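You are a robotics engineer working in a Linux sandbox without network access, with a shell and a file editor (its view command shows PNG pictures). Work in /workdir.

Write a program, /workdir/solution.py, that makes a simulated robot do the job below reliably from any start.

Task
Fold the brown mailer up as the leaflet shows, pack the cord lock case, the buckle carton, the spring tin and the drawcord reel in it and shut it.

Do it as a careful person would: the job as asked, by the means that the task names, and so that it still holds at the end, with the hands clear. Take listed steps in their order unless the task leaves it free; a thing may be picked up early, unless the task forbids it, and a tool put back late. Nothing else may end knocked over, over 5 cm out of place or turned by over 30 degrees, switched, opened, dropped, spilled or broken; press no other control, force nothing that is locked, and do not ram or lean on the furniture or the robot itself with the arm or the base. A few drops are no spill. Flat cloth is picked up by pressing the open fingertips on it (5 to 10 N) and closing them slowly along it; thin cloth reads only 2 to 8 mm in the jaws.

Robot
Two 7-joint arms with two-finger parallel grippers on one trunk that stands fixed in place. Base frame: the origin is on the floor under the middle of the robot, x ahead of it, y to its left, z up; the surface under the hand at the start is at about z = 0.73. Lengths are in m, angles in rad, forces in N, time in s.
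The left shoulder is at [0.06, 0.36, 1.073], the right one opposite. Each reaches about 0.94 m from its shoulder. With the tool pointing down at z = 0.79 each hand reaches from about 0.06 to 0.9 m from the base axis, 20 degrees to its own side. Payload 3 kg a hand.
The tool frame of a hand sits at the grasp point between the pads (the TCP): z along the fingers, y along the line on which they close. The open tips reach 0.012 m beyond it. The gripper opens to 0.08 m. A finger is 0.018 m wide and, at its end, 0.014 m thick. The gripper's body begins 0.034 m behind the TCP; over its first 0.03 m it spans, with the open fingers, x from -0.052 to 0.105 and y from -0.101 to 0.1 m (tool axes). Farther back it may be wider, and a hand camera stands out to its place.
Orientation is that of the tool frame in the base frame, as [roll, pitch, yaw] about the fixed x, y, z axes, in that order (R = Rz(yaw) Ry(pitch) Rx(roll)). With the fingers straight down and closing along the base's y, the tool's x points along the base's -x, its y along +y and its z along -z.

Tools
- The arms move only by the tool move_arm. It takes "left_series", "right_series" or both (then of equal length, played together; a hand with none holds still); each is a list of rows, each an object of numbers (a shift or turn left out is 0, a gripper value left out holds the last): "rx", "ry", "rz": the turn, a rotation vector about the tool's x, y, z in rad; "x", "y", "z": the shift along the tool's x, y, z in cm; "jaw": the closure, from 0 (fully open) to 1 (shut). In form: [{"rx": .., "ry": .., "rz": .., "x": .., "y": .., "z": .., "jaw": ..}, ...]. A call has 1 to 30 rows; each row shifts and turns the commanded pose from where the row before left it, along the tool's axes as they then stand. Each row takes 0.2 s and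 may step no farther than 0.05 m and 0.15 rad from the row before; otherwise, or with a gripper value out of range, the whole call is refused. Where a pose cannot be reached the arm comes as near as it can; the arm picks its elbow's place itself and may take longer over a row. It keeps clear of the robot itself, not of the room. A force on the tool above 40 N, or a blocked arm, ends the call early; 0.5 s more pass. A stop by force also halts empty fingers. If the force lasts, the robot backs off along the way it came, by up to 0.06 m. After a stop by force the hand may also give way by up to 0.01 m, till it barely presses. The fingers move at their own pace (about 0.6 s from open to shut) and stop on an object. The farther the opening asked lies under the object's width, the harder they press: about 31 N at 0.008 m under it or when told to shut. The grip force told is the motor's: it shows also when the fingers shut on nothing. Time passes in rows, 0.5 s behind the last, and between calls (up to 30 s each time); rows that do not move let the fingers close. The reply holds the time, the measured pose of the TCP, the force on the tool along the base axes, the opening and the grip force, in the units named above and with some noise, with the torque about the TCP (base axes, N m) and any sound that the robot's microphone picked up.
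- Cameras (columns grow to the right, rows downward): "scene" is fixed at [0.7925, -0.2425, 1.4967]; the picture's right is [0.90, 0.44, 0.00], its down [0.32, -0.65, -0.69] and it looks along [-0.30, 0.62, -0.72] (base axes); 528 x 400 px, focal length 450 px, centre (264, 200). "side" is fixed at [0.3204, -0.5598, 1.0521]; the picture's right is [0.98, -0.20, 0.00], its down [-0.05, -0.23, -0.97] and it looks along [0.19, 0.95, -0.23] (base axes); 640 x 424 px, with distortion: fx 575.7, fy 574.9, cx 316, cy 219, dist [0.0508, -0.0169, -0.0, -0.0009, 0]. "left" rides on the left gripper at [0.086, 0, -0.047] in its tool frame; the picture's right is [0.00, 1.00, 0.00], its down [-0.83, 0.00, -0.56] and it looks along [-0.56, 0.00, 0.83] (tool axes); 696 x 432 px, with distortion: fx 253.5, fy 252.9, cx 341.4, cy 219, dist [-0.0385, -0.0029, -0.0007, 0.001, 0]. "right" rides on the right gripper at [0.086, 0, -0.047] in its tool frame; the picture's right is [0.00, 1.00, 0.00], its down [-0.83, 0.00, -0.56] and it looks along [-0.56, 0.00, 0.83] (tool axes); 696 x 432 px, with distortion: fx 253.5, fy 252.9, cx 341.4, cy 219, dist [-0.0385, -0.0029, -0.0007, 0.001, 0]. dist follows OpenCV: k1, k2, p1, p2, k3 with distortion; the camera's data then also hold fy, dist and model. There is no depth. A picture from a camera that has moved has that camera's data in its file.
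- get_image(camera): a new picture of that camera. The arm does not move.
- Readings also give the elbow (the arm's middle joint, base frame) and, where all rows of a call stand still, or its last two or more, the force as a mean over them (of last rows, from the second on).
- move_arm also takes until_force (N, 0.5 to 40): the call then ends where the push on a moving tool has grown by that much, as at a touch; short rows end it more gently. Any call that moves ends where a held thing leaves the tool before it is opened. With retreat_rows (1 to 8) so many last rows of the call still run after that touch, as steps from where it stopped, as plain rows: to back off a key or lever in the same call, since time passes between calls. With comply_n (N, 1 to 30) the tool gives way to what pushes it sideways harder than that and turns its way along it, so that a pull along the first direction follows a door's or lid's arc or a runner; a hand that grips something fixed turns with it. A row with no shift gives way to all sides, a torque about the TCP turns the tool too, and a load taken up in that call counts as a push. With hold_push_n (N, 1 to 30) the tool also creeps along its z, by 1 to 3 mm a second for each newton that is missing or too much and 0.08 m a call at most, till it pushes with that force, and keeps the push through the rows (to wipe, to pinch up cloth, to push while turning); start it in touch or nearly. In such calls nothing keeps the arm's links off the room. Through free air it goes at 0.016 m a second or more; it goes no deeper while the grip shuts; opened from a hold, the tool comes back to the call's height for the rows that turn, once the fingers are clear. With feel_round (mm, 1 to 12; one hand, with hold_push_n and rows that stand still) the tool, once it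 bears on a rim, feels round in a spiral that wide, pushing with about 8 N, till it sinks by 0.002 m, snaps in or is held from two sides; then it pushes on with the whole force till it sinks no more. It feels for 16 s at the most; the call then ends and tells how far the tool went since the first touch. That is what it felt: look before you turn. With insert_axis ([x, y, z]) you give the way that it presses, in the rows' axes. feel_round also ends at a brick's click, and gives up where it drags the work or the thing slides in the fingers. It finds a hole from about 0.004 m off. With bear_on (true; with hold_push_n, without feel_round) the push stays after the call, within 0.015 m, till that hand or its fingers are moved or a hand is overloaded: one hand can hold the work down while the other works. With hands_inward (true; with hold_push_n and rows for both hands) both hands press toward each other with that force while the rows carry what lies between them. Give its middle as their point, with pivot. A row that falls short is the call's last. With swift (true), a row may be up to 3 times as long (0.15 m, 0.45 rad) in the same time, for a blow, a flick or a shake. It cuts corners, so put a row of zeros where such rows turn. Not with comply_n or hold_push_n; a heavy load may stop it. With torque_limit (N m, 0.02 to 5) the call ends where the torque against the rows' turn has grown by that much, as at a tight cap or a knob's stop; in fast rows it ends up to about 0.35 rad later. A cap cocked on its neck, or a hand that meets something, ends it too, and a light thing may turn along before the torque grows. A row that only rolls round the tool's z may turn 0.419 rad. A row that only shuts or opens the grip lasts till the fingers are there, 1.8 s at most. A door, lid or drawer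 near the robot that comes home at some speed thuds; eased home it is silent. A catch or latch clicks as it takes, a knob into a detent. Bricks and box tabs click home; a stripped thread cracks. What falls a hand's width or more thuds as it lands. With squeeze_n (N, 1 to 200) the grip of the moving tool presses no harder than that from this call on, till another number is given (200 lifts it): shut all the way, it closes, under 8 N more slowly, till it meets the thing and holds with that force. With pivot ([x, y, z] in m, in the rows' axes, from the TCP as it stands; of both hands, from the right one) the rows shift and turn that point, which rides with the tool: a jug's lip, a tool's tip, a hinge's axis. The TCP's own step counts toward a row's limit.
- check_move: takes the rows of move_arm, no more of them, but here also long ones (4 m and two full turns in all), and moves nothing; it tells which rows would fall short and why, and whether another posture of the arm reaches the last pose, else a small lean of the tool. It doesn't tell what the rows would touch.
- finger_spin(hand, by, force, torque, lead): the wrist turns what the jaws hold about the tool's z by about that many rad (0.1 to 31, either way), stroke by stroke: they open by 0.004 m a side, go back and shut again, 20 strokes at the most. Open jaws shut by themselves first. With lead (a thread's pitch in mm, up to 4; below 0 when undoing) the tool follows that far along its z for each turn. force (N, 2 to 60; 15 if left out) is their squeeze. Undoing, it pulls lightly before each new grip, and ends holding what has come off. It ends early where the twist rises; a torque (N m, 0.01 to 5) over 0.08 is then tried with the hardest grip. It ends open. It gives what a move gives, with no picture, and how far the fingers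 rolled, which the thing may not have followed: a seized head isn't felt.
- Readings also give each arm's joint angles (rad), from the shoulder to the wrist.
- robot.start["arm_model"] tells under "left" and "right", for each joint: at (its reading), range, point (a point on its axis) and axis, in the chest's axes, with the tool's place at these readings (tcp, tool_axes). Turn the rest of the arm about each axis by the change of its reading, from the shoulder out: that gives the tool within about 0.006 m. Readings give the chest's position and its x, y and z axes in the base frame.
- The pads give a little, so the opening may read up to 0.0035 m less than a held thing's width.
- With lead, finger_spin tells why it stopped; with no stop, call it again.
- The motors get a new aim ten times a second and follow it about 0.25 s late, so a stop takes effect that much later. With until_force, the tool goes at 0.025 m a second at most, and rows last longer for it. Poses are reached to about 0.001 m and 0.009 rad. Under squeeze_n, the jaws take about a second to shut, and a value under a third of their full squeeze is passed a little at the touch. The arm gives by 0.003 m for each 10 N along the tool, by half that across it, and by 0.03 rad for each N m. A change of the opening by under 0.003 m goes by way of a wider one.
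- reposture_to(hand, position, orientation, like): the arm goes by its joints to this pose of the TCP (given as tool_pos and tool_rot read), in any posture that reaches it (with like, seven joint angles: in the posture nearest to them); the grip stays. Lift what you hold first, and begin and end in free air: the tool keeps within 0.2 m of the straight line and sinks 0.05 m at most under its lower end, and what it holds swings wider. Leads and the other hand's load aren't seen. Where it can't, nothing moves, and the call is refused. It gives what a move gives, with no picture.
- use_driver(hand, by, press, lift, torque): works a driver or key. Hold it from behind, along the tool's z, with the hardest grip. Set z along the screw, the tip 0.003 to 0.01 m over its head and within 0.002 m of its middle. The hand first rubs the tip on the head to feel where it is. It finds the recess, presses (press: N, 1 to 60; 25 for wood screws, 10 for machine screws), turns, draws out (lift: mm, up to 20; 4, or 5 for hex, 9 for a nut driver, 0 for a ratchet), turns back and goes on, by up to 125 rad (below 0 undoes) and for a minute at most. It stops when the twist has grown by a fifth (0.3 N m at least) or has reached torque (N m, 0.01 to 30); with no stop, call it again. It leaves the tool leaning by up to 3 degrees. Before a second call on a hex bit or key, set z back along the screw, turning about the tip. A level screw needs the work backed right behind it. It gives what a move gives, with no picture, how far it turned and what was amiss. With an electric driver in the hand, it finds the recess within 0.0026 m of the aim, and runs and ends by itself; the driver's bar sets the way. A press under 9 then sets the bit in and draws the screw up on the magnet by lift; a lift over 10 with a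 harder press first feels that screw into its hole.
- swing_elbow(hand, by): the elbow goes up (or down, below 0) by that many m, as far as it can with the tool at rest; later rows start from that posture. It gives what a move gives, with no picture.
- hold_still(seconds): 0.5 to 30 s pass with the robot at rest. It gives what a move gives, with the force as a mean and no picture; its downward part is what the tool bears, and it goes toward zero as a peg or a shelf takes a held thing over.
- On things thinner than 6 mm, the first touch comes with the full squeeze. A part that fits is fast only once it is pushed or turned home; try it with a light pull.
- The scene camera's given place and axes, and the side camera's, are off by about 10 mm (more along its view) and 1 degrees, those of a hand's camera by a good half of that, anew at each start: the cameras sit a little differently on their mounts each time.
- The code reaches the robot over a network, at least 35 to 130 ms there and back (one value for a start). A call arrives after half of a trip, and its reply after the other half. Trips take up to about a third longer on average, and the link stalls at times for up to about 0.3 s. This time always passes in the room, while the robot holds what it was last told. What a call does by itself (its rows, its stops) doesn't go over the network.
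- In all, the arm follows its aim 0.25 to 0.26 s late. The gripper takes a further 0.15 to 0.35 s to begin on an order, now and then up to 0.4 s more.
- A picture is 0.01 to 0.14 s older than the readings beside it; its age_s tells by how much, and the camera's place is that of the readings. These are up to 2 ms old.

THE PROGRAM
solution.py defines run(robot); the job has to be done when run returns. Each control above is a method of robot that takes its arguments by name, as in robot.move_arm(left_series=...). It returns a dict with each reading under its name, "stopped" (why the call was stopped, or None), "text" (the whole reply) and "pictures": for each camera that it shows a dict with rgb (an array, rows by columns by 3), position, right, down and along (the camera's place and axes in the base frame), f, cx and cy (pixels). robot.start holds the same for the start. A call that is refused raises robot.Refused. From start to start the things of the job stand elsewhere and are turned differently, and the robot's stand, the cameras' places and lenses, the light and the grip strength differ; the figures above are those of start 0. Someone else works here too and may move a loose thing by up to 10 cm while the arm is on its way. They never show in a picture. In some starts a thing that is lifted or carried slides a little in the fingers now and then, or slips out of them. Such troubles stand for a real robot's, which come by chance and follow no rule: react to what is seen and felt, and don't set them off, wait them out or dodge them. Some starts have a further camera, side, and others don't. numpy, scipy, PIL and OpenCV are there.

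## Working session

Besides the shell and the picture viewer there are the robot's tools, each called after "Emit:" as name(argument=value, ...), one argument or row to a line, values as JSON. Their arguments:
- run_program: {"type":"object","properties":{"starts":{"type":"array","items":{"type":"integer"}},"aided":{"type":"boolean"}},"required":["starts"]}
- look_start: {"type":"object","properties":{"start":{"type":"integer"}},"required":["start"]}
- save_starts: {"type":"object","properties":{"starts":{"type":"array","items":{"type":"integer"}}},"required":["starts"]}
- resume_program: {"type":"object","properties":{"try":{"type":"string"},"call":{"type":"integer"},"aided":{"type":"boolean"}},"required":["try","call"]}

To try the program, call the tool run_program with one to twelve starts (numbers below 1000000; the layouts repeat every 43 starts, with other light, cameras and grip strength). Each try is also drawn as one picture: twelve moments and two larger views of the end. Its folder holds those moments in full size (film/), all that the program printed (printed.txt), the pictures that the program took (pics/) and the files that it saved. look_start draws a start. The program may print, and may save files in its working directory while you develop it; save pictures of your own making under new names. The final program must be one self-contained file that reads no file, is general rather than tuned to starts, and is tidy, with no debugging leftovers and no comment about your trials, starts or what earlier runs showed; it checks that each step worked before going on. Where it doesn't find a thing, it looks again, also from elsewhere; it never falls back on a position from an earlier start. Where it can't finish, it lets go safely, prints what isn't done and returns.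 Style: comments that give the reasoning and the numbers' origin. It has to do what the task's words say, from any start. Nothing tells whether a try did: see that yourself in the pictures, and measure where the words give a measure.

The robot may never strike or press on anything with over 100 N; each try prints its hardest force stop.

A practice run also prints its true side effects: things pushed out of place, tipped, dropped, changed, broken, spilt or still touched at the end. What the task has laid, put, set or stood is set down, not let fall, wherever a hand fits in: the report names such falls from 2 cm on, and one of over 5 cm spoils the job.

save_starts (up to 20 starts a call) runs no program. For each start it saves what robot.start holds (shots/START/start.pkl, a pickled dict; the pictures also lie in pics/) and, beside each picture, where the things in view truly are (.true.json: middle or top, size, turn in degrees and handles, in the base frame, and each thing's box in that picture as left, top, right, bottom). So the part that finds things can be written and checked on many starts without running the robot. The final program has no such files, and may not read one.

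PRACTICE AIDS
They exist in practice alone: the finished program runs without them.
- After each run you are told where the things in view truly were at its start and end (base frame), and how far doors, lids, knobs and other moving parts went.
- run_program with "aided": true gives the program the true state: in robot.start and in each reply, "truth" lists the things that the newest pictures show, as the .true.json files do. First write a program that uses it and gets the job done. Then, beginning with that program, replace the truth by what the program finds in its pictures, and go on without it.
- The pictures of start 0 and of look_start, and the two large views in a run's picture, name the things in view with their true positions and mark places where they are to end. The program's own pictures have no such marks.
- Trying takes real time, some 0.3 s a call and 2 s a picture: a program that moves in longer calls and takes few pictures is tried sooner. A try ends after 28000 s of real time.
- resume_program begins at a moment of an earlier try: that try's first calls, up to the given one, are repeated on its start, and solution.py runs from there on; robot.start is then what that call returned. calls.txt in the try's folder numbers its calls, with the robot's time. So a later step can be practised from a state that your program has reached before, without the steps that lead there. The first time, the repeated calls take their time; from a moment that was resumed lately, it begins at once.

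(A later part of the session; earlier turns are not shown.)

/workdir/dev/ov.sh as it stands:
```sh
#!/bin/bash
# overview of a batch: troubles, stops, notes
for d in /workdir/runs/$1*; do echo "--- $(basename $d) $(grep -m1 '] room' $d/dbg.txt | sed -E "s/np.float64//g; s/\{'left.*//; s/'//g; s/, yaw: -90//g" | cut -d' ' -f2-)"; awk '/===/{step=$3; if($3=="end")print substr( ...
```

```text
truly, at the end (base frame, m): brown mailer middle [0.49, 0.024, 0.731], turned -87.0 degrees; cord lock case middle [0.648, 0.37, 0.741], turned 87.0 degrees; brown mailer inside top [0.494, 0.024, 0.733], turned -87.0 degrees; buckle carton middle [0.767, 0.368, 0.74], turned -1.0 degrees; spring tin middle [0.507, 0.355, 0.74], turned -108.0 degrees; drawcord reel middle [0.461, 0.42, 0.74], turned -178.0 degrees; brown mailer tuck flap middle [0.585, 0.028, 0.919], turned to 0.6 degrees (shut 90.0, open 0.0); brown mailer left lid wing middle [0.565, 0.131, 0.842], turned to -0.7 degrees (shut 90.0, open 0.0); brown mailer right lid wing middle [0.574, -0.076, 0.842], turned to 0.8 degrees (shut 90.0, open 0.0); brown mailer lid middle [0.57, 0.028, 0.841], turned to 1.5 degrees (shut 90.0, open 0.0); brown mailer right inner wall middle [0.495, -0.079, 0.793], turned to 62.5 degrees (shut 90.0, open 0.0); brown mailer left inner wall middle [0.483, 0.191, 0.788], turned to 0.8 degrees (shut 90.0, open 0.0); brown mailer right wall top middle [0.496, -0.106, 0.78], turned to 45.5 degrees (shut 90.0, open 0.0); brown mailer right front ear middle [0.448, -0.077, 0.766], turned to 68.1 degrees (shut 90.0, open 0.0); brown mailer left back ear middle [0.525, 0.122, 0.764], turned to 73.7 degrees (shut 90.0, open 0.0); brown mailer left wall top middle [0.484, 0.166, 0.769], turned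 to 0.7 degrees (shut 90.0, open 0.0)
truly, parts that move: brown mailer front wall turns from 90 (shut) to 0 (open) degrees: 0 at the start, 0 to 124.6 on the way, 65 at the end; brown mailer back wall turns from 90 (shut) to 0 (open) degrees: -0 at the start, -0.1 to 88.7 on the way, 77.3 at the end; brown mailer right outer wall turns from 90 (shut) to 0 (open) degrees: -0 at the start, -0.2 to 92.8 on the way, 51.2 at the end; brown mailer right front ear turns from 90 (shut) to 0 (open) degrees: -0 at the start, -0 to 96 on the way, 68.1 at the end; brown mailer left inner wall turns from 90 (shut) to 0 (open) degrees: 0 at the start, 0 to 9.9 on the way, 0.8 at the end; brown mailer right back ear turns from 90 (shut) to 0 (open) degrees: 0 at the start, -7 to 134.6 on the way, 76.7 at the end; brown mailer right wall top turns from 90 (shut) to 0 (open) degrees: 0 at the start, -0.5 to 97.4 on the way, 45.5 at the end; brown mailer left outer wall turns from 90 (shut) to 0 (open) degrees: -0 at the start, -0 to 86.2 on the way, 35.7 at the end
[259] === end t=552 real 1121 F=65? B=77? rO=51? rfe=68 rbe=

start 57: the program ran to its end; ended at 912 s after 459 calls; force stops 3, the hardest at 43 N; side effects: none; picture: runs/066_start57/film.png
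truly, at the start (base frame, m): brown mailer middle [0.445, 0.042, 0.731], turned -105.0 degrees; cord lock case middle [0.594, 0.366, 0.741], turned 161.0 degrees; brown mailer inside top [0.449, 0.041, 0.733], turned -105.0 degrees; buckle carton middle [0.603, 0.237, 0.74], turned -28.0 degrees; spring tin middle [0.689, 0.253, 0.74], turned -149.0 degrees; drawcord reel middle [0.462, 0.468, 0.74], turned 38.0 degrees; brown mailer left inner wall middle [0.494, 0.222, 0.731], turned to 0.0 degrees (shut 90.0, open 0.0); brown mailer lid middle [0.606, -0.002, 0.731], turned to -0.0 degrees (shut 90.0, open 0.0); brown mailer tuck flap middle [0.683, -0.023, 0.731], turned to -0.0 degrees (shut 90.0, open 0.0); brown mailer left wall top middle [0.486, 0.192, 0.731], turned to 0.0 degrees (shut 90.0, open 0.0); brown mailer left lid wing middle [0.634, 0.097, 0.731], turned to 0.0 degrees (shut 90.0, open 0.0); brown mailer back wall middle [0.526, 0.02, 0.731], turned to -0.0 degrees (shut 90.0, open 0.0); brown mailer left front ear middle [0.395, 0.174, 0.731], turned to -0.0 degrees (shut 90.0, open 0.0); mailer leaflet middle [0.862, -0.005, 0.863], turned -95.0 degrees; brown mailer right lid wing middle [0.58, -0.102, 0.731], turned to 0.0 degrees (shut 90.0, open 0.0); brown mailer left outer wall middle [0.477, 0.16, 0.731], turned to -0.0 degrees (shut 90.0, open 0.0)
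truly, at the end (base frame, m): brown mailer middle [0.497, 0.046, 0.731], turned -88.0 degrees; cord lock case middle [0.526, 0.067, 0.744], turned -88.0 degrees; brown mailer inside top [0.501, 0.046, 0.733], turned -88.0 degrees; buckle carton middle [0.48, 0.005, 0.743], turned -88.0 degrees; spring tin middle [0.525, 0.002, 0.743], turned -113.0 degrees; drawcord reel middle [0.473, 0.079, 0.743], turned -49.0 degrees; brown mailer left wall top middle [0.495, 0.136, 0.789], turned to 94.3 degrees (shut 90.0, open 0.0); brown mailer right wall top middle [0.499, -0.044, 0.789], turned to 93.2 degrees (shut 90.0, open 0.0); brown mailer left lid wing middle [0.499, 0.126, 0.768], turned to 93.9 degrees (shut 90.0, open 0.0); brown mailer left outer wall middle [0.494, 0.139, 0.761], turned to 89.5 degrees (shut 90.0, open 0.0); brown mailer left inner wall middle [0.495, 0.132, 0.761], turned to 85.0 degrees (shut 90.0, open 0.0); brown mailer left front ear middle [0.463, 0.135, 0.759], turned to 89.5 degrees (shut 90.0, open 0.0); brown mailer left back ear middle [0.527, 0.137, 0.761], turned to 89.5 degrees (shut 90.0, open 0.0); brown mailer right lid wing middle [0.504, -0.034, 0.768], turned to 94.4 degrees (shut 90.0, open 0.0); brown mailer right outer wall middle [0.499, -0.048, 0.761], turned to 89.5 degrees (shut 90.0, open 0.0); brown mailer right front ear middle [0.468, -0.045, 0.759], turned to 89.5 degrees (shut 90.0, open 0.0)
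truly, parts that move: brown mailer left inner wall turns from 90 (shut) to 0 (open) degrees: 0 at the start, 0 to 103 on the way, 85 at the end; brown mailer lid turns from 90 (shut) to 0 (open) degrees: -0 at the start, -2.1 to 94.2 on the way, 94.1 at the end; brown mailer tuck flap turns from 90 (shut) to 0 (open) degrees: -0 at the start, -2.5 to 107.9 on the way, 84.9 at the end; brown mailer left wall top turns from 90 (shut) to 0 (open) degrees: 0 at the start, 0 to 94.5 on the way, 94.3 at the end; brown mailer left lid wing turns from 90 (shut) to 0 (open) degrees: 0 at the start, -3.4 to 172 on the way, 93.9 at the end; brown mailer back wall turns from 90 (shut) to 0 (open) degrees: -0 at the start, -0 to 91.3 on the way, 86.3 at the end; brown mailer left front ear turns from 90 (shut) to 0 (open) degrees: -0 at the start, -0.2 to 90 on the way, 89.5 at the end; brown mailer right lid wing turns from 90 (shut) to 0 (open) degrees: 0 at the start, -1.5 to 172 on the way, 94.4 at the end
[459] === end t=912 real 1678 lI=85 L=94? T=85? lP=94 lW=94

start 58: the program ran to its end; ended at 799 s after 410 calls; force stops 0; side effects: none; picture: runs/066_start58/film.png
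truly, at the start (base frame, m): brown mailer middle [0.559, 0.171, 0.731], turned 37.0 degrees; cord lock case middle [0.466, 0.496, 0.741], turned 155.0 degrees; brown mailer inside top [0.556, 0.175, 0.733], turned 37.0 degrees; buckle carton middle [0.613, 0.51, 0.74], turned -99.0 degrees; spring tin middle [0.605, 0.43, 0.74], turned 25.0 degrees; drawcord reel middle [0.83, 0.433, 0.74], turned 171.0 degrees; brown mailer left front ear middle [0.518, 0.036, 0.731], turned to -0.0 degrees (shut 90.0, open 0.0); brown mailer front wall middle [0.61, 0.104, 0.731], turned to 0.0 degrees (shut 90.0, open 0.0); brown mailer left outer wall middle [0.461, 0.097, 0.731], turned to -0.0 degrees (shut 90.0, open 0.0); brown mailer tuck flap middle [0.41, 0.368, 0.731], turned to -0.0 degrees (shut 90.0, open 0.0); brown mailer left wall top middle [0.435, 0.078, 0.731], turned to 0.0 degrees (shut 90.0, open 0.0); brown mailer left inner wall middle [0.41, 0.059, 0.731], turned to 0.0 degrees (shut 90.0, open 0.0); brown mailer lid middle [0.458, 0.305, 0.731], turned to -0.0 degrees (shut 90.0, open 0.0); brown mailer left back ear middle [0.418, 0.169, 0.731], turned to 0.0 degrees (shut 90.0, open 0.0); brown mailer right front ear middle [0.7, 0.174, 0.731], turned to -0.0 degrees (shut 90.0, open 0.0); brown mailer back wall middle [0.508, 0.239, 0.731], turned to -0.0 degrees (shut 90.0, open 0.0)
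truly, at the end (base frame, m): brown mailer middle [0.529, 0.097, 0.732], turned -91.0 degrees; cord lock case middle [0.558, 0.117, 0.744], turned 89.0 degrees; brown mailer inside top [0.533, 0.097, 0.733], turned -91.0 degrees; buckle carton middle [0.508, 0.057, 0.743], turned -91.0 degrees; spring tin middle [0.555, 0.052, 0.743], turned 31.0 degrees; drawcord reel middle [0.506, 0.13, 0.743], turned -146.0 degrees; brown mailer left wall top middle [0.531, 0.187, 0.789], turned to 95.0 degrees (shut 90.0, open 0.0); brown mailer right wall top middle [0.527, 0.007, 0.79], turned to 83.7 degrees (shut 90.0, open 0.0); brown mailer left lid wing middle [0.531, 0.178, 0.767], turned to 93.2 degrees (shut 90.0, open 0.0); brown mailer left outer wall middle [0.531, 0.19, 0.761], turned to 89.6 degrees (shut 90.0, open 0.0); brown mailer left inner wall middle [0.531, 0.184, 0.76], turned to 85.3 degrees (shut 90.0, open 0.0); brown mailer left front ear middle [0.499, 0.188, 0.76], turned to 89.5 degrees (shut 90.0, open 0.0); brown mailer left back ear middle [0.561, 0.186, 0.759], turned to 89.5 degrees (shut 90.0, open 0.0); brown mailer right lid wing middle [0.527, 0.016, 0.767], turned to 94.6 degrees (shut 90.0, open 0.0); brown mailer right outer wall middle [0.527, 0.003, 0.761], turned to 89.5 degrees (shut 90.0, open 0.0); brown mailer right inner wall middle [0.527, 0.01, 0.762], turned to 95.6 degrees (shut 90.0, open 0.0)
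truly, parts that move: brown mailer left front ear turns from 90 (shut) to 0 (open) degrees: -0 at the start, -0.1 to 90 on the way, 89.5 at the end; brown mailer front wall turns from 90 (shut) to 0 (open) degrees: 0 at the start, 0 to 124.2 on the way, 89 at the end; brown mailer left outer wall turns from 90 (shut) to 0 (open) degrees: -0 at the start, -0 to 90.4 on the way, 89.6 at the end; brown mailer tuck flap turns from 90 (shut) to 0 (open) degrees: -0 at the start, -2.6 to 118.9 on the way, 89.7 at the end; brown mailer left wall top turns from 90 (shut) to 0 (open) degrees: 0 at the start, 0 to 95 on the way, 95 at the end; brown mailer left inner wall turns from 90 (shut) to 0 (open) degrees: 0 at the start, 0 to 110.1 on the way, 85.3 at the end; brown mailer lid turns from 90 (shut) to 0 (open) degrees: -0 at the start, -1.5 to 89.9 on the way, 89.9 at the end; brown mailer left back ear turns from 90 (shut) to 0 (open) degrees: 0 at the start, -0.1 to 149.7 on the way, 89.5 at the end
[410] === end t=799 real 1511 lfe=90 F=89? lO=90 T=90? lP=95

start 59: the program ran to its end; ended at 746 s after 370 calls; force stops 0; side effects: none; picture: runs/066_start59/film.png
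truly, at the start (base frame, m): brown mailer middle [0.457, 0.111, 0.731], turned 151.0 degrees; cord lock case middle [0.507, 0.41, 0.741], turned 21.0 degrees; brown mailer inside top [0.455, 0.107, 0.733], turned 151.0 degrees; buckle carton middle [0.689, 0.282, 0.74], turned -110.0 degrees; spring tin middle [0.518, 0.323, 0.74], turned 32.0 degrees; drawcord reel middle [0.599, 0.362, 0.74], turned -98.0 degrees; brown mailer left outer wall middle [0.564, 0.051, 0.731], turned to -0.0 degrees (shut 90.0, open 0.0); brown mailer left back ear middle [0.516, -0.018, 0.731], turned to 0.0 degrees (shut 90.0, open 0.0); brown mailer left wall top middle [0.592, 0.035, 0.731], turned to 0.0 degrees (shut 90.0, open 0.0); brown mailer left inner wall middle [0.62, 0.019, 0.731], turned to 0.0 degrees (shut 90.0, open 0.0); brown mailer left front ear middle [0.598, 0.127, 0.731], turned to -0.0 degrees (shut 90.0, open 0.0); brown mailer back wall middle [0.416, 0.037, 0.731], turned to -0.0 degrees (shut 90.0, open 0.0); brown mailer left lid wing middle [0.465, -0.087, 0.731], turned to 0.0 degrees (shut 90.0, open 0.0); brown mailer front wall middle [0.498, 0.184, 0.731], turned to 0.0 degrees (shut 90.0, open 0.0); brown mailer lid middle [0.375, -0.036, 0.731], turned to -0.0 degrees (shut 90.0, open 0.0); brown mailer right back ear middle [0.317, 0.094, 0.731], turned to 0.0 degrees (shut 90.0, open 0.0)
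truly, at the end (base frame, m): brown mailer middle [0.479, 0.03, 0.731], turned -91.0 degrees; brown mailer inside top [0.483, 0.029, 0.733], turned -91.0 degrees; buckle carton middle [0.455, -0.01, 0.743], turned -91.0 degrees; spring tin middle [0.505, -0.016, 0.743], turned 67.0 degrees; drawcord reel middle [0.454, 0.064, 0.743], turned -9.0 degrees; brown mailer left wall top middle [0.481, 0.12, 0.79], turned to 87.5 degrees (shut 90.0, open 0.0); brown mailer right wall top middle [0.476, -0.061, 0.79], turned to 85.8 degrees (shut 90.0, open 0.0); brown mailer left lid wing middle [0.486, 0.11, 0.768], turned to 94.7 degrees (shut 90.0, open 0.0); brown mailer right lid wing middle [0.482, -0.051, 0.767], turned to 93.4 degrees (shut 90.0, open 0.0); brown mailer left outer wall middle [0.481, 0.123, 0.761], turned to 89.5 degrees (shut 90.0, open 0.0); brown mailer right outer wall middle [0.476, -0.064, 0.761], turned to 89.5 degrees (shut 90.0, open 0.0); brown mailer left inner wall middle [0.481, 0.116, 0.761], turned to 91.8 degrees (shut 90.0, open 0.0); brown mailer right inner wall middle [0.477, -0.057, 0.762], turned to 93.5 degrees (shut 90.0, open 0.0); brown mailer left back ear middle [0.514, 0.119, 0.761], turned to 89.4 degrees (shut 90.0, open 0.0); brown mailer left front ear middle [0.449, 0.12, 0.759], turned to 89.5 degrees (shut 90.0, open 0.0); liner ring middle [0.425, -0.265, 0.75], turned -90.0 degrees
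truly, parts that move: brown mailer left outer wall turns from 90 (shut) to 0 (open) degrees: -0 at the start, -0 to 90.4 on the way, 89.5 at the end; brown mailer left back ear turns from 90 (shut) to 0 (open) degrees: 0 at the start, -0.1 to 147.7 on the way, 89.4 at the end; brown mailer left wall top turns from 90 (shut) to 0 (open) degrees: 0 at the start, 0 to 91.5 on the way, 87.5 at the end; brown mailer left inner wall turns from 90 (shut) to 0 (open) degrees: 0 at the start, 0 to 110.4 on the way, 91.8 at the end; brown mailer left front ear turns from 90 (shut) to 0 (open) degrees: -0 at the start, -0.3 to 90 on the way, 89.5 at the end; brown mailer back wall turns from 90 (shut) to 0 (open) degrees: -0 at the start, -0 to 91.3 on the way, 85.5 at the end; brown mailer left lid wing turns from 90 (shut) to 0 (open) degrees: 0 at the start, -2.2 to 172 on the way, 94.7 at the end; brown mailer front wall turns from 90 (shut) to 0 (open) degrees: 0 at the start, 0 to 124.5 on the way, 89.2 at the end
[370] === end t=746 real 1443 lO=90 lbe=89 lP=88 lI=92 lfe=9

start 61: the program ran to its end; ended at 819 s after 416 calls; force stops 0; side effects: none; picture: runs/066_start61/film.png
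truly, at the start (base frame, m): brown mailer middle [0.334, 0.074, 0.731], turned -91.0 degrees; cord lock case middle [0.643, 0.242, 0.741], turned -78.0 degrees; brown mailer inside top [0.338, 0.074, 0.733], turned -91.0 degrees; buckle carton middle [0.492, 0.298, 0.74], turned -152.0 degrees; spring tin middle [0.603, 0.522, 0.74], turned -121.0 degrees; drawcord reel middle [0.393, 0.359, 0.74], turned -154.0 degrees; brown mailer lid middle [0.501, 0.072, 0.731], turned to -0.0 degrees (shut 90.0, open 0.0); brown mailer back wall middle [0.418, 0.073, 0.731], turned to -0.0 degrees (shut 90.0, open 0.0); brown mailer tuck flap middle [0.58, 0.071, 0.731], turned to -0.0 degrees (shut 90.0, open 0.0); brown mailer right lid wing middle [0.501, -0.031, 0.731], turned to 0.0 degrees (shut 90.0, open 0.0); brown mailer left lid wing middle [0.503, 0.175, 0.731], turned to 0.0 degrees (shut 90.0, open 0.0); brown mailer right back ear middle [0.416, -0.042, 0.731], turned to 0.0 degrees (shut 90.0, open 0.0); brown mailer left back ear middle [0.418, 0.187, 0.731], turned to 0.0 degrees (shut 90.0, open 0.0); brown mailer left inner wall middle [0.335, 0.26, 0.731], turned to 0.0 degrees (shut 90.0, open 0.0); brown mailer right outer wall middle [0.332, -0.049, 0.731], turned to -0.0 degrees (shut 90.0, open 0.0); brown mailer left outer wall middle [0.335, 0.196, 0.731], turned to -0.0 degrees (shut 90.0, open 0.0)
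truly, at the end (base frame, m): brown mailer middle [0.473, 0.039, 0.731], turned -88.0 degrees; cord lock case middle [0.501, 0.064, 0.744], turned -88.0 degrees; brown mailer inside top [0.477, 0.039, 0.733], turned -88.0 degrees; buckle carton middle [0.452, -0.001, 0.743], turned 92.0 degrees; spring tin middle [0.501, -0.004, 0.743], turned 158.0 degrees; drawcord reel middle [0.448, 0.072, 0.743], turned -62.0 degrees; brown mailer left wall top middle [0.47, 0.13, 0.79], turned to 88.7 degrees (shut 90.0, open 0.0); brown mailer right wall top middle [0.476, -0.051, 0.79], turned to 84.4 degrees (shut 90.0, open 0.0); brown mailer left lid wing middle [0.476, 0.12, 0.767], turned to 92.9 degrees (shut 90.0, open 0.0); brown mailer left outer wall middle [0.47, 0.133, 0.761], turned to 89.5 degrees (shut 90.0, open 0.0); brown mailer left back ear middle [0.503, 0.131, 0.761], turned to 89.4 degrees (shut 90.0, open 0.0); brown mailer left inner wall middle [0.47, 0.126, 0.761], turned to 90.5 degrees (shut 90.0, open 0.0); brown mailer right lid wing middle [0.482, -0.041, 0.767], turned to 93.0 degrees (shut 90.0, open 0.0); brown mailer left front ear middle [0.439, 0.128, 0.76], turned to 89.5 degrees (shut 90.0, open 0.0); brown mailer right outer wall middle [0.477, -0.054, 0.761], turned to 89.5 degrees (shut 90.0, open 0.0); brown mailer right inner wall middle [0.476, -0.047, 0.762], turned to 94.8 degrees (shut 90.0, open 0.0)
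truly, parts that move: brown mailer lid turns from 90 (shut) to 0 (open) degrees: -0 at the start, -0.5 to 95.5 on the way, 95.4 at the end; brown mailer back wall turns from 90 (shut) to 0 (open) degrees: -0 at the start, -0 to 91.3 on the way, 85.4 at the end; brown mailer tuck flap turns from 90 (shut) to 0 (open) degrees: -0 at the start, -3.1 to 104.4 on the way, 83.5 at the end; brown mailer right lid wing turns from 90 (shut) to 0 (open) degrees: 0 at the start, -0.8 to 172 on the way, 93 at the end; brown mailer left lid wing turns from 90 (shut) to 0 (open) degrees: 0 at the start, -2.8 to 172 on the way, 92.9 at the end; brown mailer right back ear turns from 90 (shut) to 0 (open) degrees: 0 at the start, 0 to 140.7 on the way, 89.5 at the end; brown mailer left back ear turns from 90 (shut) to 0 (open) degrees: 0 at the start, 0 to 148.5 on the way, 89.4 at the end; brown mailer left inner wall turns from 90 (shut) to 0 (open) degrees: 0 at the start, 0 to 103 on the way, 90.5 at the end
[416] === end t=818 real 1529 L=95? B=85? T=84? rW=93 lW=93

start 62: the program ran to its end; ended at 584 s after 281 calls; force stops 0; side effects: none; picture: runs/066_start62/film.png
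truly, at the start (base frame, m): brown mailer middle [0.561, 0.145, 0.731], turned -144.0 degrees; cord lock case middle [0.465, 0.301, 0.741], turned 65.0 degrees; brown mailer inside top [0.563, 0.142, 0.733], turned -144.0 degrees; buckle carton middle [0.482, 0.435, 0.74], turned -161.0 degrees; spring tin middle [0.508, 0.573, 0.74], turned 131.0 degrees; drawcord reel middle [0.777, 0.516, 0.74], turned -62.0 degrees; brown mailer back wall middle [0.61, 0.076, 0.731], turned to -0.0 degrees (shut 90.0, open 0.0); brown mailer right outer wall middle [0.461, 0.074, 0.731], turned to -0.0 degrees (shut 90.0, open 0.0); brown mailer right back ear middle [0.517, 0.011, 0.731], turned to 0.0 degrees (shut 90.0, open 0.0); brown mailer right wall top middle [0.435, 0.055, 0.731], turned to 0.0 degrees (shut 90.0, open 0.0); brown mailer front wall middle [0.512, 0.214, 0.731], turned to 0.0 degrees (shut 90.0, open 0.0); brown mailer right front ear middle [0.42, 0.146, 0.731], turned to -0.0 degrees (shut 90.0, open 0.0); brown mailer lid middle [0.659, 0.009, 0.731], turned to -0.0 degrees (shut 90.0, open 0.0); brown mailer right inner wall middle [0.409, 0.036, 0.731], turned to 0.0 degrees (shut 90.0, open 0.0); brown mailer right lid wing middle [0.575, -0.052, 0.731], turned to 0.0 degrees (shut 90.0, open 0.0); brown mailer left back ear middle [0.702, 0.144, 0.731], turned to 0.0 degrees (shut 90.0, open 0.0)
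truly, at the end (base frame, m): brown mailer middle [0.49, 0.132, 0.731], turned -89.0 degrees; cord lock case middle [0.599, 0.406, 0.741], turned 0.0 degrees; brown mailer inside top [0.494, 0.132, 0.733], turned -89.0 degrees; buckle carton middle [0.479, 0.452, 0.74], turned 165.0 degrees; spring tin middle [0.508, 0.573, 0.74], turned 131.0 degrees; drawcord reel middle [0.777, 0.516, 0.74], turned -62.0 degrees; brown mailer tuck flap middle [0.583, 0.134, 0.919], turned to 0.7 degrees (shut 90.0, open 0.0); brown mailer left lid wing middle [0.567, 0.237, 0.842], turned to -0.4 degrees (shut 90.0, open 0.0); brown mailer right lid wing middle [0.572, 0.031, 0.842], turned to 0.4 degrees (shut 90.0, open 0.0); brown mailer lid middle [0.569, 0.134, 0.841], turned to 3.6 degrees (shut 90.0, open 0.0); brown mailer right inner wall middle [0.493, 0.03, 0.794], turned to 61.4 degrees (shut 90.0, open 0.0); brown mailer left inner wall middle [0.486, 0.299, 0.789], turned to 0.8 degrees (shut 90.0, open 0.0); brown mailer right wall top middle [0.493, 0.003, 0.78], turned to 45.9 degrees (shut 90.0, open 0.0); brown mailer right front ear middle [0.446, 0.032, 0.766], turned to 68.0 degrees (shut 90.0, open 0.0); brown mailer left back ear middle [0.527, 0.229, 0.764], turned to 75.0 degrees (shut 90.0, open 0.0); brown mailer left wall top middle [0.487, 0.274, 0.769], turned to 0.7 degrees (shut 90.0, open 0.0)
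truly, parts that move: brown mailer back wall turns from 90 (shut) to 0 (open) degrees: -0 at the start, -0 to 87.7 on the way, 76.2 at the end; brown mailer right outer wall turns from 90 (shut) to 0 (open) degrees: -0 at the start, -0 to 93.5 on the way, 51.8 at the end; brown mailer right back ear turns from 90 (shut) to 0 (open) degrees: 0 at the start, 0 to 144.4 on the way, 76.2 at the end; brown mailer right wall top turns from 90 (shut) to 0 (open) degrees: 0 at the start, -0.5 to 94.9 on the way, 45.9 at the end; brown mailer front wall turns from 90 (shut) to 0 (open) degrees: 0 at the start, 0 to 124.5 on the way, 64.4 at the end; brown mailer right front ear turns from 90 (shut) to 0 (open) degrees: -0 at the start, -0.5 to 97.6 on the way, 68 at the end; brown mailer lid turns from 90 (shut) to 0 (open) degrees: -0 at the start, -0 to 9.9 on the way, 3.6 at the end; brown mailer right inner wall turns from 90 (shut) to 0 (open) degrees: 0 at the start, 0 to 107.4 on the way, 61.4 at the end
[281] === end t=584 real 1128 B=76? rO=52? rbe=76? rP=46 F=6

start 83: the program ran to its end; ended at 767 s after 384 calls; force stops 2, the hardest at 40 N; side effects: none; picture: runs/066_start83/film.png
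truly, at the start (base frame, m): brown mailer middle [0.438, 0.076, 0.731], turned 142.0 degrees; cord lock case middle [0.627, 0.276, 0.741], turned 48.0 degrees; brown mailer inside top [0.436, 0.073, 0.733], turned 142.0 degrees; buckle carton middle [0.448, 0.331, 0.74], turned 109.0 degrees; spring tin middle [0.658, 0.4, 0.74], turned -91.0 degrees; drawcord reel middle [0.734, 0.387, 0.74], turned 91.0 degrees; brown mailer left inner wall middle [0.586, -0.037, 0.731], turned to 0.0 degrees (shut 90.0, open 0.0); brown mailer left wall top middle [0.561, -0.018, 0.731], turned to 0.0 degrees (shut 90.0, open 0.0); brown mailer left front ear middle [0.58, 0.073, 0.731], turned to -0.0 degrees (shut 90.0, open 0.0); brown mailer left outer wall middle [0.536, 0.002, 0.731], turned to -0.0 degrees (shut 90.0, open 0.0); brown mailer left back ear middle [0.478, -0.059, 0.731], turned to 0.0 degrees (shut 90.0, open 0.0); mailer leaflet middle [0.884, 0.189, 0.863], turned -94.0 degrees; brown mailer front wall middle [0.49, 0.143, 0.731], turned to 0.0 degrees (shut 90.0, open 0.0); brown mailer left lid wing middle [0.418, -0.12, 0.731], turned to 0.0 degrees (shut 90.0, open 0.0); brown mailer back wall middle [0.387, 0.009, 0.731], turned to -0.0 degrees (shut 90.0, open 0.0); liner ring middle [0.475, -0.265, 0.75], turned -90.0 degrees
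truly, at the end (base frame, m): brown mailer middle [0.485, 0.045, 0.731], turned -89.0 degrees; cord lock case middle [0.513, 0.066, 0.744], turned 91.0 degrees; brown mailer inside top [0.489, 0.045, 0.733], turned -89.0 degrees; buckle carton middle [0.464, 0.006, 0.743], turned -89.0 degrees; spring tin middle [0.516, 0.001, 0.743], turned 5.0 degrees; drawcord reel middle [0.46, 0.078, 0.743], turned -178.0 degrees; brown mailer left wall top middle [0.484, 0.135, 0.789], turned to 92.1 degrees (shut 90.0, open 0.0); brown mailer right wall top middle [0.487, -0.046, 0.79], turned to 84.7 degrees (shut 90.0, open 0.0); brown mailer left lid wing middle [0.484, 0.125, 0.768], turned to 94.9 degrees (shut 90.0, open 0.0); brown mailer left outer wall middle [0.484, 0.138, 0.761], turned to 89.5 degrees (shut 90.0, open 0.0); brown mailer left inner wall middle [0.484, 0.131, 0.761], turned to 87.2 degrees (shut 90.0, open 0.0); brown mailer left front ear middle [0.452, 0.134, 0.76], turned to 89.5 degrees (shut 90.0, open 0.0); brown mailer left back ear middle [0.514, 0.135, 0.759], turned to 89.5 degrees (shut 90.0, open 0.0); brown mailer right lid wing middle [0.487, -0.036, 0.768], turned to 92.9 degrees (shut 90.0, open 0.0); brown mailer right outer wall middle [0.487, -0.049, 0.761], turned to 89.5 degrees (shut 90.0, open 0.0); brown mailer right inner wall middle [0.487, -0.042, 0.762], turned to 94.5 degrees (shut 90.0, open 0.0)
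truly, parts that move: brown mailer left inner wall turns from 90 (shut) to 0 (open) degrees: 0 at the start, 0 to 104.9 on the way, 87.2 at the end; brown mailer left wall top turns from 90 (shut) to 0 (open) degrees: 0 at the start, 0 to 92.1 on the way, 92.1 at the end; brown mailer left front ear turns from 90 (shut) to 0 (open) degrees: -0 at the start, -0.1 to 90 on the way, 89.5 at the end; brown mailer left outer wall turns from 90 (shut) to 0 (open) degrees: -0 at the start, -0 to 90.4 on the way, 89.5 at the end; brown mailer left back ear turns from 90 (shut) to 0 (open) degrees: 0 at the start, -0.1 to 145.5 on the way, 89.5 at the end; brown mailer front wall turns from 90 (shut) to 0 (open) degrees: 0 at the start, 0 to 125 on the way, 89 at the end; brown mailer left lid wing turns from 90 (shut) to 0 (open) degrees: 0 at the start, -2.2 to 172 on the way, 94.9 at the end; brown mailer back wall turns from 90 (shut) to 0 (open) degrees: -0 at the start, -0 to 91.3 on the way, 91.3 at the end
[384] === end t=767 real 1454 lI=87 lP=92 lfe=90 lO=90 lbe=9
```

```bash
cd /workdir; dev/ov.sh 066
```

```text
--- 066_start51 room 306.0 602.0 778.0 {x: 420, y: 82.0} {x: 490, y: 82.0} 
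  7: rolling in the right wall: INJECTED curl
  7: rolling in the right wall: the right hand fell short
  7: rolling in the right wall: the right inner wall is jammed
  7: rolling in the right wall: the right inner wall is jammed
  7: Not done: rolling in the right wall
[270] === end t=592 real 1148 lfe=67? lO=36? rbe=82? B=72? lbe=73 F=65? rO=70? rP=44 rI=65 rfe=68 M(0,-12,1) y-7 t0
--- 066_start52 room 306.0 600.0 778.0 {x: 420, y: 80.0} {x: 490, y: 80.0} 
  7: [190] STOP stopped in row 8 (right hand): the held thing left the tool
  8: rolling in the left wall: INJECTED curl
  16: shutting the lid: the lid has not stayed shut
[435] === end t=906 real 1646 rfe=90? rO=90 F=89? rP=88 rI=91 rbe=90? B=85? lI=92 lfe=90 lP=87 lbe=89 lO=90 L=96? lW=93 T=83? rW=94 M(1,-1,1) y0 t0
--- 066_start53 room 256.0 552.0 734.0 {x: (399.0), y: 32.0} {x: 490, y: 32.0} 
  7: rolling in the right wall: INJECTED curl
  7: rolling in the right wall: the right hand fell short
  7: rolling in the right wall: the right inner wall is jammed
  7: rolling in the right wall: the right inner wall is jammed
  7: [259] STOP stopped in row 5 (right hand): the held thing left the tool
  7: Not done: rolling in the right wall
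[260] === end t=584 real 1124 rbe=86 rP=27 rO=82 rI=85 B=79? L=4? rfe=86 lbe=74 lO=37? lfe=67? F=65 M(25,-57,226) y8 t60
--- 066_start54 room 354.0 550.0 852.0 {x: 420, y: 30.0} {x: 490, y: 30.0} 
  7: [223] STOP stopped in row 3 (right hand): the held thing left the tool
  8: rolling in the left wall: INJECTED curl
  8: [271] STOP stopped in row 8 (left hand): the held thing left the tool
  8: [272] STOP stopped in row 1 (left hand): the held thing left the tool
  8: [278] STOP stopped in row 3 (left hand): the held thing left the tool
  16: shutting the lid: the lid has not stayed shut
[446] === end t=918 real 1672 rW=96 L=94? T=85? B=86? rbe=90? rfe=90? lW=94 rI=95 rO=90 lbe=89 rP=85 F=89? lO=90 lfe=90 lP=93 lI=86 M(-0,-1,1) y-0 t0
--- 066_start55 room 254.0 652.0 728.0 {x: (387.0), y: 132.0} {x: 490, y: 132.0} 
  16: shutting the lid: the lid has not stayed shut
[411] === end t=836 real 1535 lI=90 lP=90 lO=90 rW=95 lbe=89 rbe=90? lfe=90 L=95? T=84? B=86? lW=95 F=89? rO=90 rP=93 rI=87 rfe=90? M(1,-1,1) y0 t0
--- 066_start56 room 354.0 548.0 854.0 {x: 420, y: 28.0} {x: 490, y: 28.0} 
  7: rolling in the right wall: INJECTED curl
  7: rolling in the right wall: the right hand fell short
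  7: rolling in the right wall: the right inner wall is jammed
  7: rolling in the right wall: the right inner wall is jammed
  7: Not done: rolling in the right wall
[259] === end t=552 real 1121 F=65? B=77? rO=51? rfe=68 rbe=77? rP=46 lO=36? lfe=67? lbe=74 rI=62 M(4,-0,1) y3 t0
--- 066_start57 room 306.0 554.0 762.0 {x: (405.0), y: 34.0} {x: 490, y: 34.0} 
  2: [50] NOTE ['the left forearm leant on something, up to 28 N']
  2: [50] STOP stopped (left hand): the arm was blocked (hand on something outside)
  2: raising the front wall: stopped (left hand): the arm was blocked (hand on something outside)
  2: [51] NOTE ['the left forearm leant on something, up to 6 N']
  2: [51] STOP stopped in row 1 (left hand): the arm was blocked (arm near the other arm)
  6: [159] STOP stopped in row 7 (right hand): the force on the tool passed its limit at 43 N 
  6: folding in the right ears: the right back ear stands at 2 degrees
  7: [241] STOP stopped in row 1 (right hand): the held thing left the tool
  8: [272] STOP stopped in row 1 (left hand): the held thing left the tool
  10: [302] STOP stopped in row 1 (left hand): the force on the tool passed its limit at 40 N 
  10: packing the cord lock case: the cord lock case is not in the jaws
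  10: [304] STOP stopped in row 2 (left hand): the force on the tool passed its limit at 40 N 
  16: shutting the lid: the lid has not stayed shut
[459] === end t=912 real 1678 lI=85 L=94? T=85? lP=94 lW=94 B=86? lfe=90 rW=94 lO=90 lbe=90 F=89? rbe=90? rO=90 rP=93 rI=86? rfe=90 M(1,-1,1) y0 t0
--- 066_start58 room 402.0 602.0 880.0 {x: 437.0, y: 82.0} {x: 537.0, y: 82.0} 
  1: making room: the buckle carton is not in the jaws
  8: [273] STOP stopped in row 1 (left hand): the held thing left the tool
  8: [276] STOP stopped in row 3 (left hand): the held thing left the tool
[410] === end t=799 real 1511 lfe=90 F=89? lO=90 T=90? lP=95 lI=85 L=90? lbe=90 rfe=90? B=91? lW=93 rbe=90? rO=90 rW=95 rP=84 rI=96 M(0,-1,2) y0 t0
--- 066_start59 room 254.0 548.0 730.0 {x: (395.0), y: 28.0} {x: 490, y: 28.0} 
[370] === end t=746 real 1443 lO=90 lbe=89 lP=88 lI=92 lfe=90? B=86? lW=95 F=89? L=95? rbe=89 rO=90 rfe=90? rP=86 rI=94 T=84? rW=93 M(-1,-1,1) y0 t0
--- 066_start61 room 256.0 550.0 744.0 {x: (407.0), y: 30.0} {x: 490, y: 30.0} 
  6: folding in the right ears: the right outer wall stands at 2 degrees
  7: [236] STOP stopped in row 1 (right hand): the held thing left the tool
  8: [267] STOP stopped in row 1 (left hand): the held thing left the tool
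  9: packing the spring tin: the spring tin is not in the jaws
[416] === end t=818 real 1529 L=95? B=85? T=84? rW=93 lW=93 rbe=90? lbe=89 lI=90 rO=90 lO=90 lP=89 lfe=90 F=89? rP=84 rI=95 rfe=90? M(0,-1,1) y-0 t0
--- 066_start62 room 354.0 652.0 846.0 {x: 420, y: 132.0} {x: 490, y: 132.0} 
  7: rolling in the right wall: the right inner wall is jammed
  7: rolling in the right wall: the right inner wall is jammed
  7: rolling in the right wall: the right inner wall is jammed
  7: rolling in the right wall: the right inner wall is jammed
  7: Not done: rolling in the right wall
[281] === end t=584 real 1128 B=76? rO=52? rbe=76? rP=46 F=64? rfe=68 L=4 rI=61 lbe=75 lfe=67? lO=37? M(0,0,1) y1 t0
--- 066_start83 room 304.0 552.0 764.0 {x: 420, y: 32.0} {x: 490, y: 32.0} 
  2: [33] STOP stopped in row 1 (right hand): the force on the tool passed its limit at 40 N 
  7: [205] STOP stopped in row 2 (right hand): the force on the tool passed its limit at 40 N 
  7: [208] STOP stopped in row 2 (right hand): the held thing left the tool
  8: [242] STOP stopped in row 3 (left hand): the held thing left the tool
  15: bending the right wing: the right wing stands at 70 degrees
[384] === end t=767 real 1454 lI=87 lP=92 lfe=90 lO=90 lbe=90 F=89? lW=95 B=91? rO=90 rbe=90? rfe=90? rP=85 rI=94 L=89? T=90? rW=93 M(0,-0,1) y-0 t0
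```

```bash
cd /workdir; cat dev/s.sh; dev/s.sh 066_start62 7 | cut -c1-190 | head -48
```

```text
#!/bin/bash
# s.sh run step [grep] : compact log of one step
sed -n "/=== $2 /,/=== [0-9e]/p" /workdir/runs/$1/dbg.txt | sed -E 's/ q \[.*//; s/ [A-Za-z]+=-?[0-9]+\?//g; s/ +/ /g; s/\[ /[/g; s/ \(the readings are from.*//' | grep -E "${3:-.}" | cut -c1-170
[189] === 7 rolling in the right wall t=386 real 784
[190] swing r cost 69.4 [-0.5 -0.3 1.1 2.4 0.4 1. -1.2] 
[191] LOOK r 1.00 err(0.4,2.2) -1.1 F65(-6) lfe73(+6) rfe73(+6)
[192] approach:976 r [224 -28 96] e [-0.8 -0.7 0.3] F [-0.8 0.1 0.5] w 0.0 | B=73 rO=45 rfe=68 L=5 lbe=75 M(1,-2,2) y1 t0
[194] fold_right_flap:1875 r [99 -67 92] e [0. 0.7 1.9] F [2.4 -0.7 0.4] w 66.6 | rO=94 rbe=106 rP=11 F=65 rfe=98 L=5 rI=9 lbe=75 M(-1,-3,6) y0 t5
[195] fold_right_flap:1876 l [-74 52 153] e [-0.7 2. 5.6] F [-1.3 2. 11.4] w 2.8 | rO=92 rbe=103 rP=12 F=65 rfe=94 L=10 rI=10 M(-1,-5,2) y0 t1
[196] fold_right_flap:1877 r [81 -31 73] e [-0. -1.7 1.8] F [1.3 -3.5 3. ] w 67.0 | rO=90 rbe=90 rP=58 F=87 rfe=90 L=8 rI=10 M(1,-1,2) y2 t0
[197] fold_right_flap:1879 r [74 -35 57] e [0.5 -0.8 3.1] F [3.8 -5.2 7.6] w 57.1 | rO=90 rbe=90 rP=93 F=86 rfe=90 L=8 rI=16 M(1,-0,1) y3 t0
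[198] fold_right_flap:1880 r [72 -22 47] e [0.4 -0.4 0.8] F [-1. -1.8 1.3] w 50.6 | B=85 rO=90 rbe=90 rP=95 F=85 rfe=90 L=7 rI=26 M(1,-0,1) y3 t0
[199] seat_wall:1811 r [87 -22 34] e [-1.5 -0.5 1.9] F [-2.6 -1.1 4.1] w 21.8 | rO=89 rbe=89 rP=95 F=85 rfe=89 L=7 rI=66 M(-0,-0,1) y2 t0
[200] seat_wall:1812 r [88 -22 32] e [-1.7 -0.3 4.2] F [-1.6 -0.4 8.8] w 20.1 | rO=89 rbe=89 rP=90 F=84 rfe=89 L=7 rI=74 M(-0,-0,1) y2 t0
[201] seat_wall:1815 r [88 -22 32] e [-1.6 -0.3 4.2] F [-3. -0.3 8.1] w 20.1 | rO=89 rbe=89 rP=90 F=84 rfe=89 L=7 rI=74 M(-0,-0,1) y2 t0
rolling in the right wall: the right inner wall is jammed
[202] release:992 l [-116 51 210] e [-0.2 -0.6 -0.3] F [-0.4 -0. 0. ] w 49.9 | B=84 rO=89 rbe=89 rP=89 F=84 rfe=89 rI=74 M(-1,-2,1) y1 t0
[203] let_go:1001 l [-116 51 291] e [-0.8 0.3 0.4] F [-0.3 0.3 -1.1] w 49.9 | B=84 rO=89 rbe=89 rP=89 F=84 rfe=89 L=4 rI=75 M(-0,-2,1) y1 t0
[204] release:992 r [88 -22 107] e [0.7 -0.4 0. ] F [0.2 0.9 -0.2] w 50.3 | B=77 rO=54 rbe=78 rP=56 F=72 rfe=75 L=4 rI=43 M(1,1,2) y2 t1
[205] let_go:1001 r [88 -22 291] e [0.7 0.2 0.2] F [-0.6 0.4 0.7] w 50.3 | rP=55 rfe=72 L=4 rI=42 lbe=75 M(1,1,1) y2 t0
[206] swing r cost 0.3 [-0.1 -1. 0. 2.8 0. 1.4 -0.1] 
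[207] swing l cost 0.8 [0.1 -0.3 -0.1 2.5 -0. 1. -1.5] 
[208] swing r cost 0.2 [0.6 -0.1 0. 2.2 0. 1. -1. ] 
[210] LOOK lr 0.96 err(-0.2,1.0) 0.4 F72(+1) R0(+0) B77(+1) L3(-0) lfe73(+6) lO36(+1) rbe73(-5) rO51(-3) rP65(+10) rI44(+1)
[211] swing l cost 1.4 [0.4 -0. -0.2 2.2 0. 0.9 1.8] 
[212] LOOK l 0.98 err(-0.9,1.1) -0.0 lfe73(+6) rbe73(-5) rO51(-3) rP65(+10)
[213] approach:976 l [-123 93 205] e [0.8 0.1 0.5] F [0.6 -0.1 -0.2] w 59.8 | B=76 L=4 lbe=75 lfe=67 lO=35 M(1,-1,1) y0 t0
[214] pinch:1459 l [-74 85 156] e [0.3 -0.2 -0.2] F [0. 0.1 0.5] w 59.8 | B=76 L=4 lbe=75 lfe=67 lO=35 M(1,-1,1) y0 t0
[215] pinch:1460 l [-74 85 156] e [0.7 -0.2 -0.1] F [-0.3 -0.7 0.1] w 2.8 | B=76 L=4 lbe=75 lfe=67 lO=35 M(-0,-1,2) y0 t0
[216] hold_lid:1625 l [-74 85 152] e [0.6 1.7 3.2] F [0. 1. 9.2] w 2.8 | B=75 L=6 lbe=75 lfe=67 lO=35 M(-0,-1,2) y0 t0
[217] hold_lid:1626 l [-74 77 153] e [-0.2 1.3 3.6] F [0.2 2.4 8.1] w 2.8 | B=78 L=5 lbe=75 lfe=67 lO=35 M(-0,-2,2) y0 t0
[218] roll_right:1903 l [-74 52 153] e [-0.2 2.3 5.9] F [0.9 1.2 13.8] w 2.8 | B=86 L=6 lbe=79 lfe=67 lO=35 M(-0,-2,2) y0 t0
[219] swing r cost 1.8 [1.7 0.1 -0.9 2.1 0.1 1. 0.7] 
[220] LOOK r 1.00 err(-0.1,0.5) -0.1 lbe73(-6) lfe73(+6) rbe73(-5) rO46(-7) rP57(+3) rI39(-4)
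[221] approach:976 r [116 -22 102] e [-0. 0.4 0.3] F [0. 0.7 -0.5] w 80.0 | rO=46 rbe=83 rP=55 rfe=69 L=6 rI=42 lbe=80 M(0,-1,2) y0 t0
[222] push_curled:1789 r [71 -22 83] e [0.5 -0.2 0.4] F [1.8 -0.1 -0.9] w 80.0 | rO=85 rbe=89 rP=54 F=65 rfe=87 L=6 rI=42 M(-1,-1,2) y0 t0
[223] push_curled:1790 r [72 -22 47] e [-0.3 0.3 2.7] F [0.2 -0.2 3.9] w 50.2 | rO=88 rbe=89 rP=43 F=65 rfe=89 L=5 rI=83 M(-1,-1,1) y0 t0
[224] seat_wall:1811 r [87 -22 34] e [-9.1 1.1 8.7] F [-15.3 1.9 14. ] w 41.0 | B=86 rO=89 rbe=89 rP=30 F=65 rfe=89 L=6 rI=105 M(2,-1,1) y1 t0
[225] seat_wall:1812 r [88 -22 32] e [-9.8 1.1 10.4] F [-17.6 1.9 17.9] w 40.9 | B=86 rO=89 rbe=89 rP=29 F=65 rfe=89 L=6 rI=106 M(3,-2,1) y1 t0
[226] seat_wall:1815 r [88 -22 32] e [-9.8 1.1 10.4] F [-15.9 1.5 17. ] w 40.9 | B=86 rO=89 rbe=89 rP=29 F=66 rfe=89 L=6 rI=106 M(3,-2,1) y1 t0
rolling in the right wall: the right inner wall is jammed
[227] release:992 l [-116 51 210] e [-0.6 -0.1 0.3] F [0.7 -0. 1.1] w 50.3 | B=80 rO=89 rbe=89 rP=29 F=66 rfe=89 rI=107 M(6,-2,1) y1 t0
[228] let_go:1001 l [-116 51 292] e [-0.1 -0.1 -0.4] F [0.9 -0.7 -0.6] w 50.3 | B=80 rO=89 rbe=89 rP=29 F=66 rfe=89 L=4 rI=107 M(7,-2,1) y1 t0
[229] release:992 r [88 -22 107] e [0.1 0.4 0.7] F [0.3 0.3 -0.1] w 54.9 | B=75 rO=52 rbe=75 rP=46 F=66 rfe=69 L=4 rI=61 M(4,-1,1) y3 t0
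[230] let_go:1001 r [88 -22 292] e [0.3 -0.3 0.4] F [-0.1 0. -0.1] w 54.9 | rP=46 rfe=69 L=4 rI=61 lbe=75 M(4,-1,1) y3 t0
[231] swing r cost 0.3 [-0.1 -1. 0. 2.8 0. 1.4 -0.1] 
[232] swing l cost 0.8 [0.1 -0.3 -0.1 2.5 -0. 1. -1.5] 
[233] swing r cost 0.2 [0.6 -0.1 0. 2.2 0. 1. -1. ] 
[235] LOOK lr 0.97 err(0.4,0.4) -0.4 F67(+1) R0(+0) B76(+0) L4(+0) lfe73(+6) lO37(+1) rfe73(+4) rO52(+0) rP52(+6) rI50(-10)
[236] swing l cost 2.1 [0.4 -0. -0.2 2.2 0. 0.9 1.9] 
[237] LOOK l 0.97 err(-0.4,1.8) -0.6 lfe73(+6) rfe73(+4) rP52(+6) rI50(-10)
```

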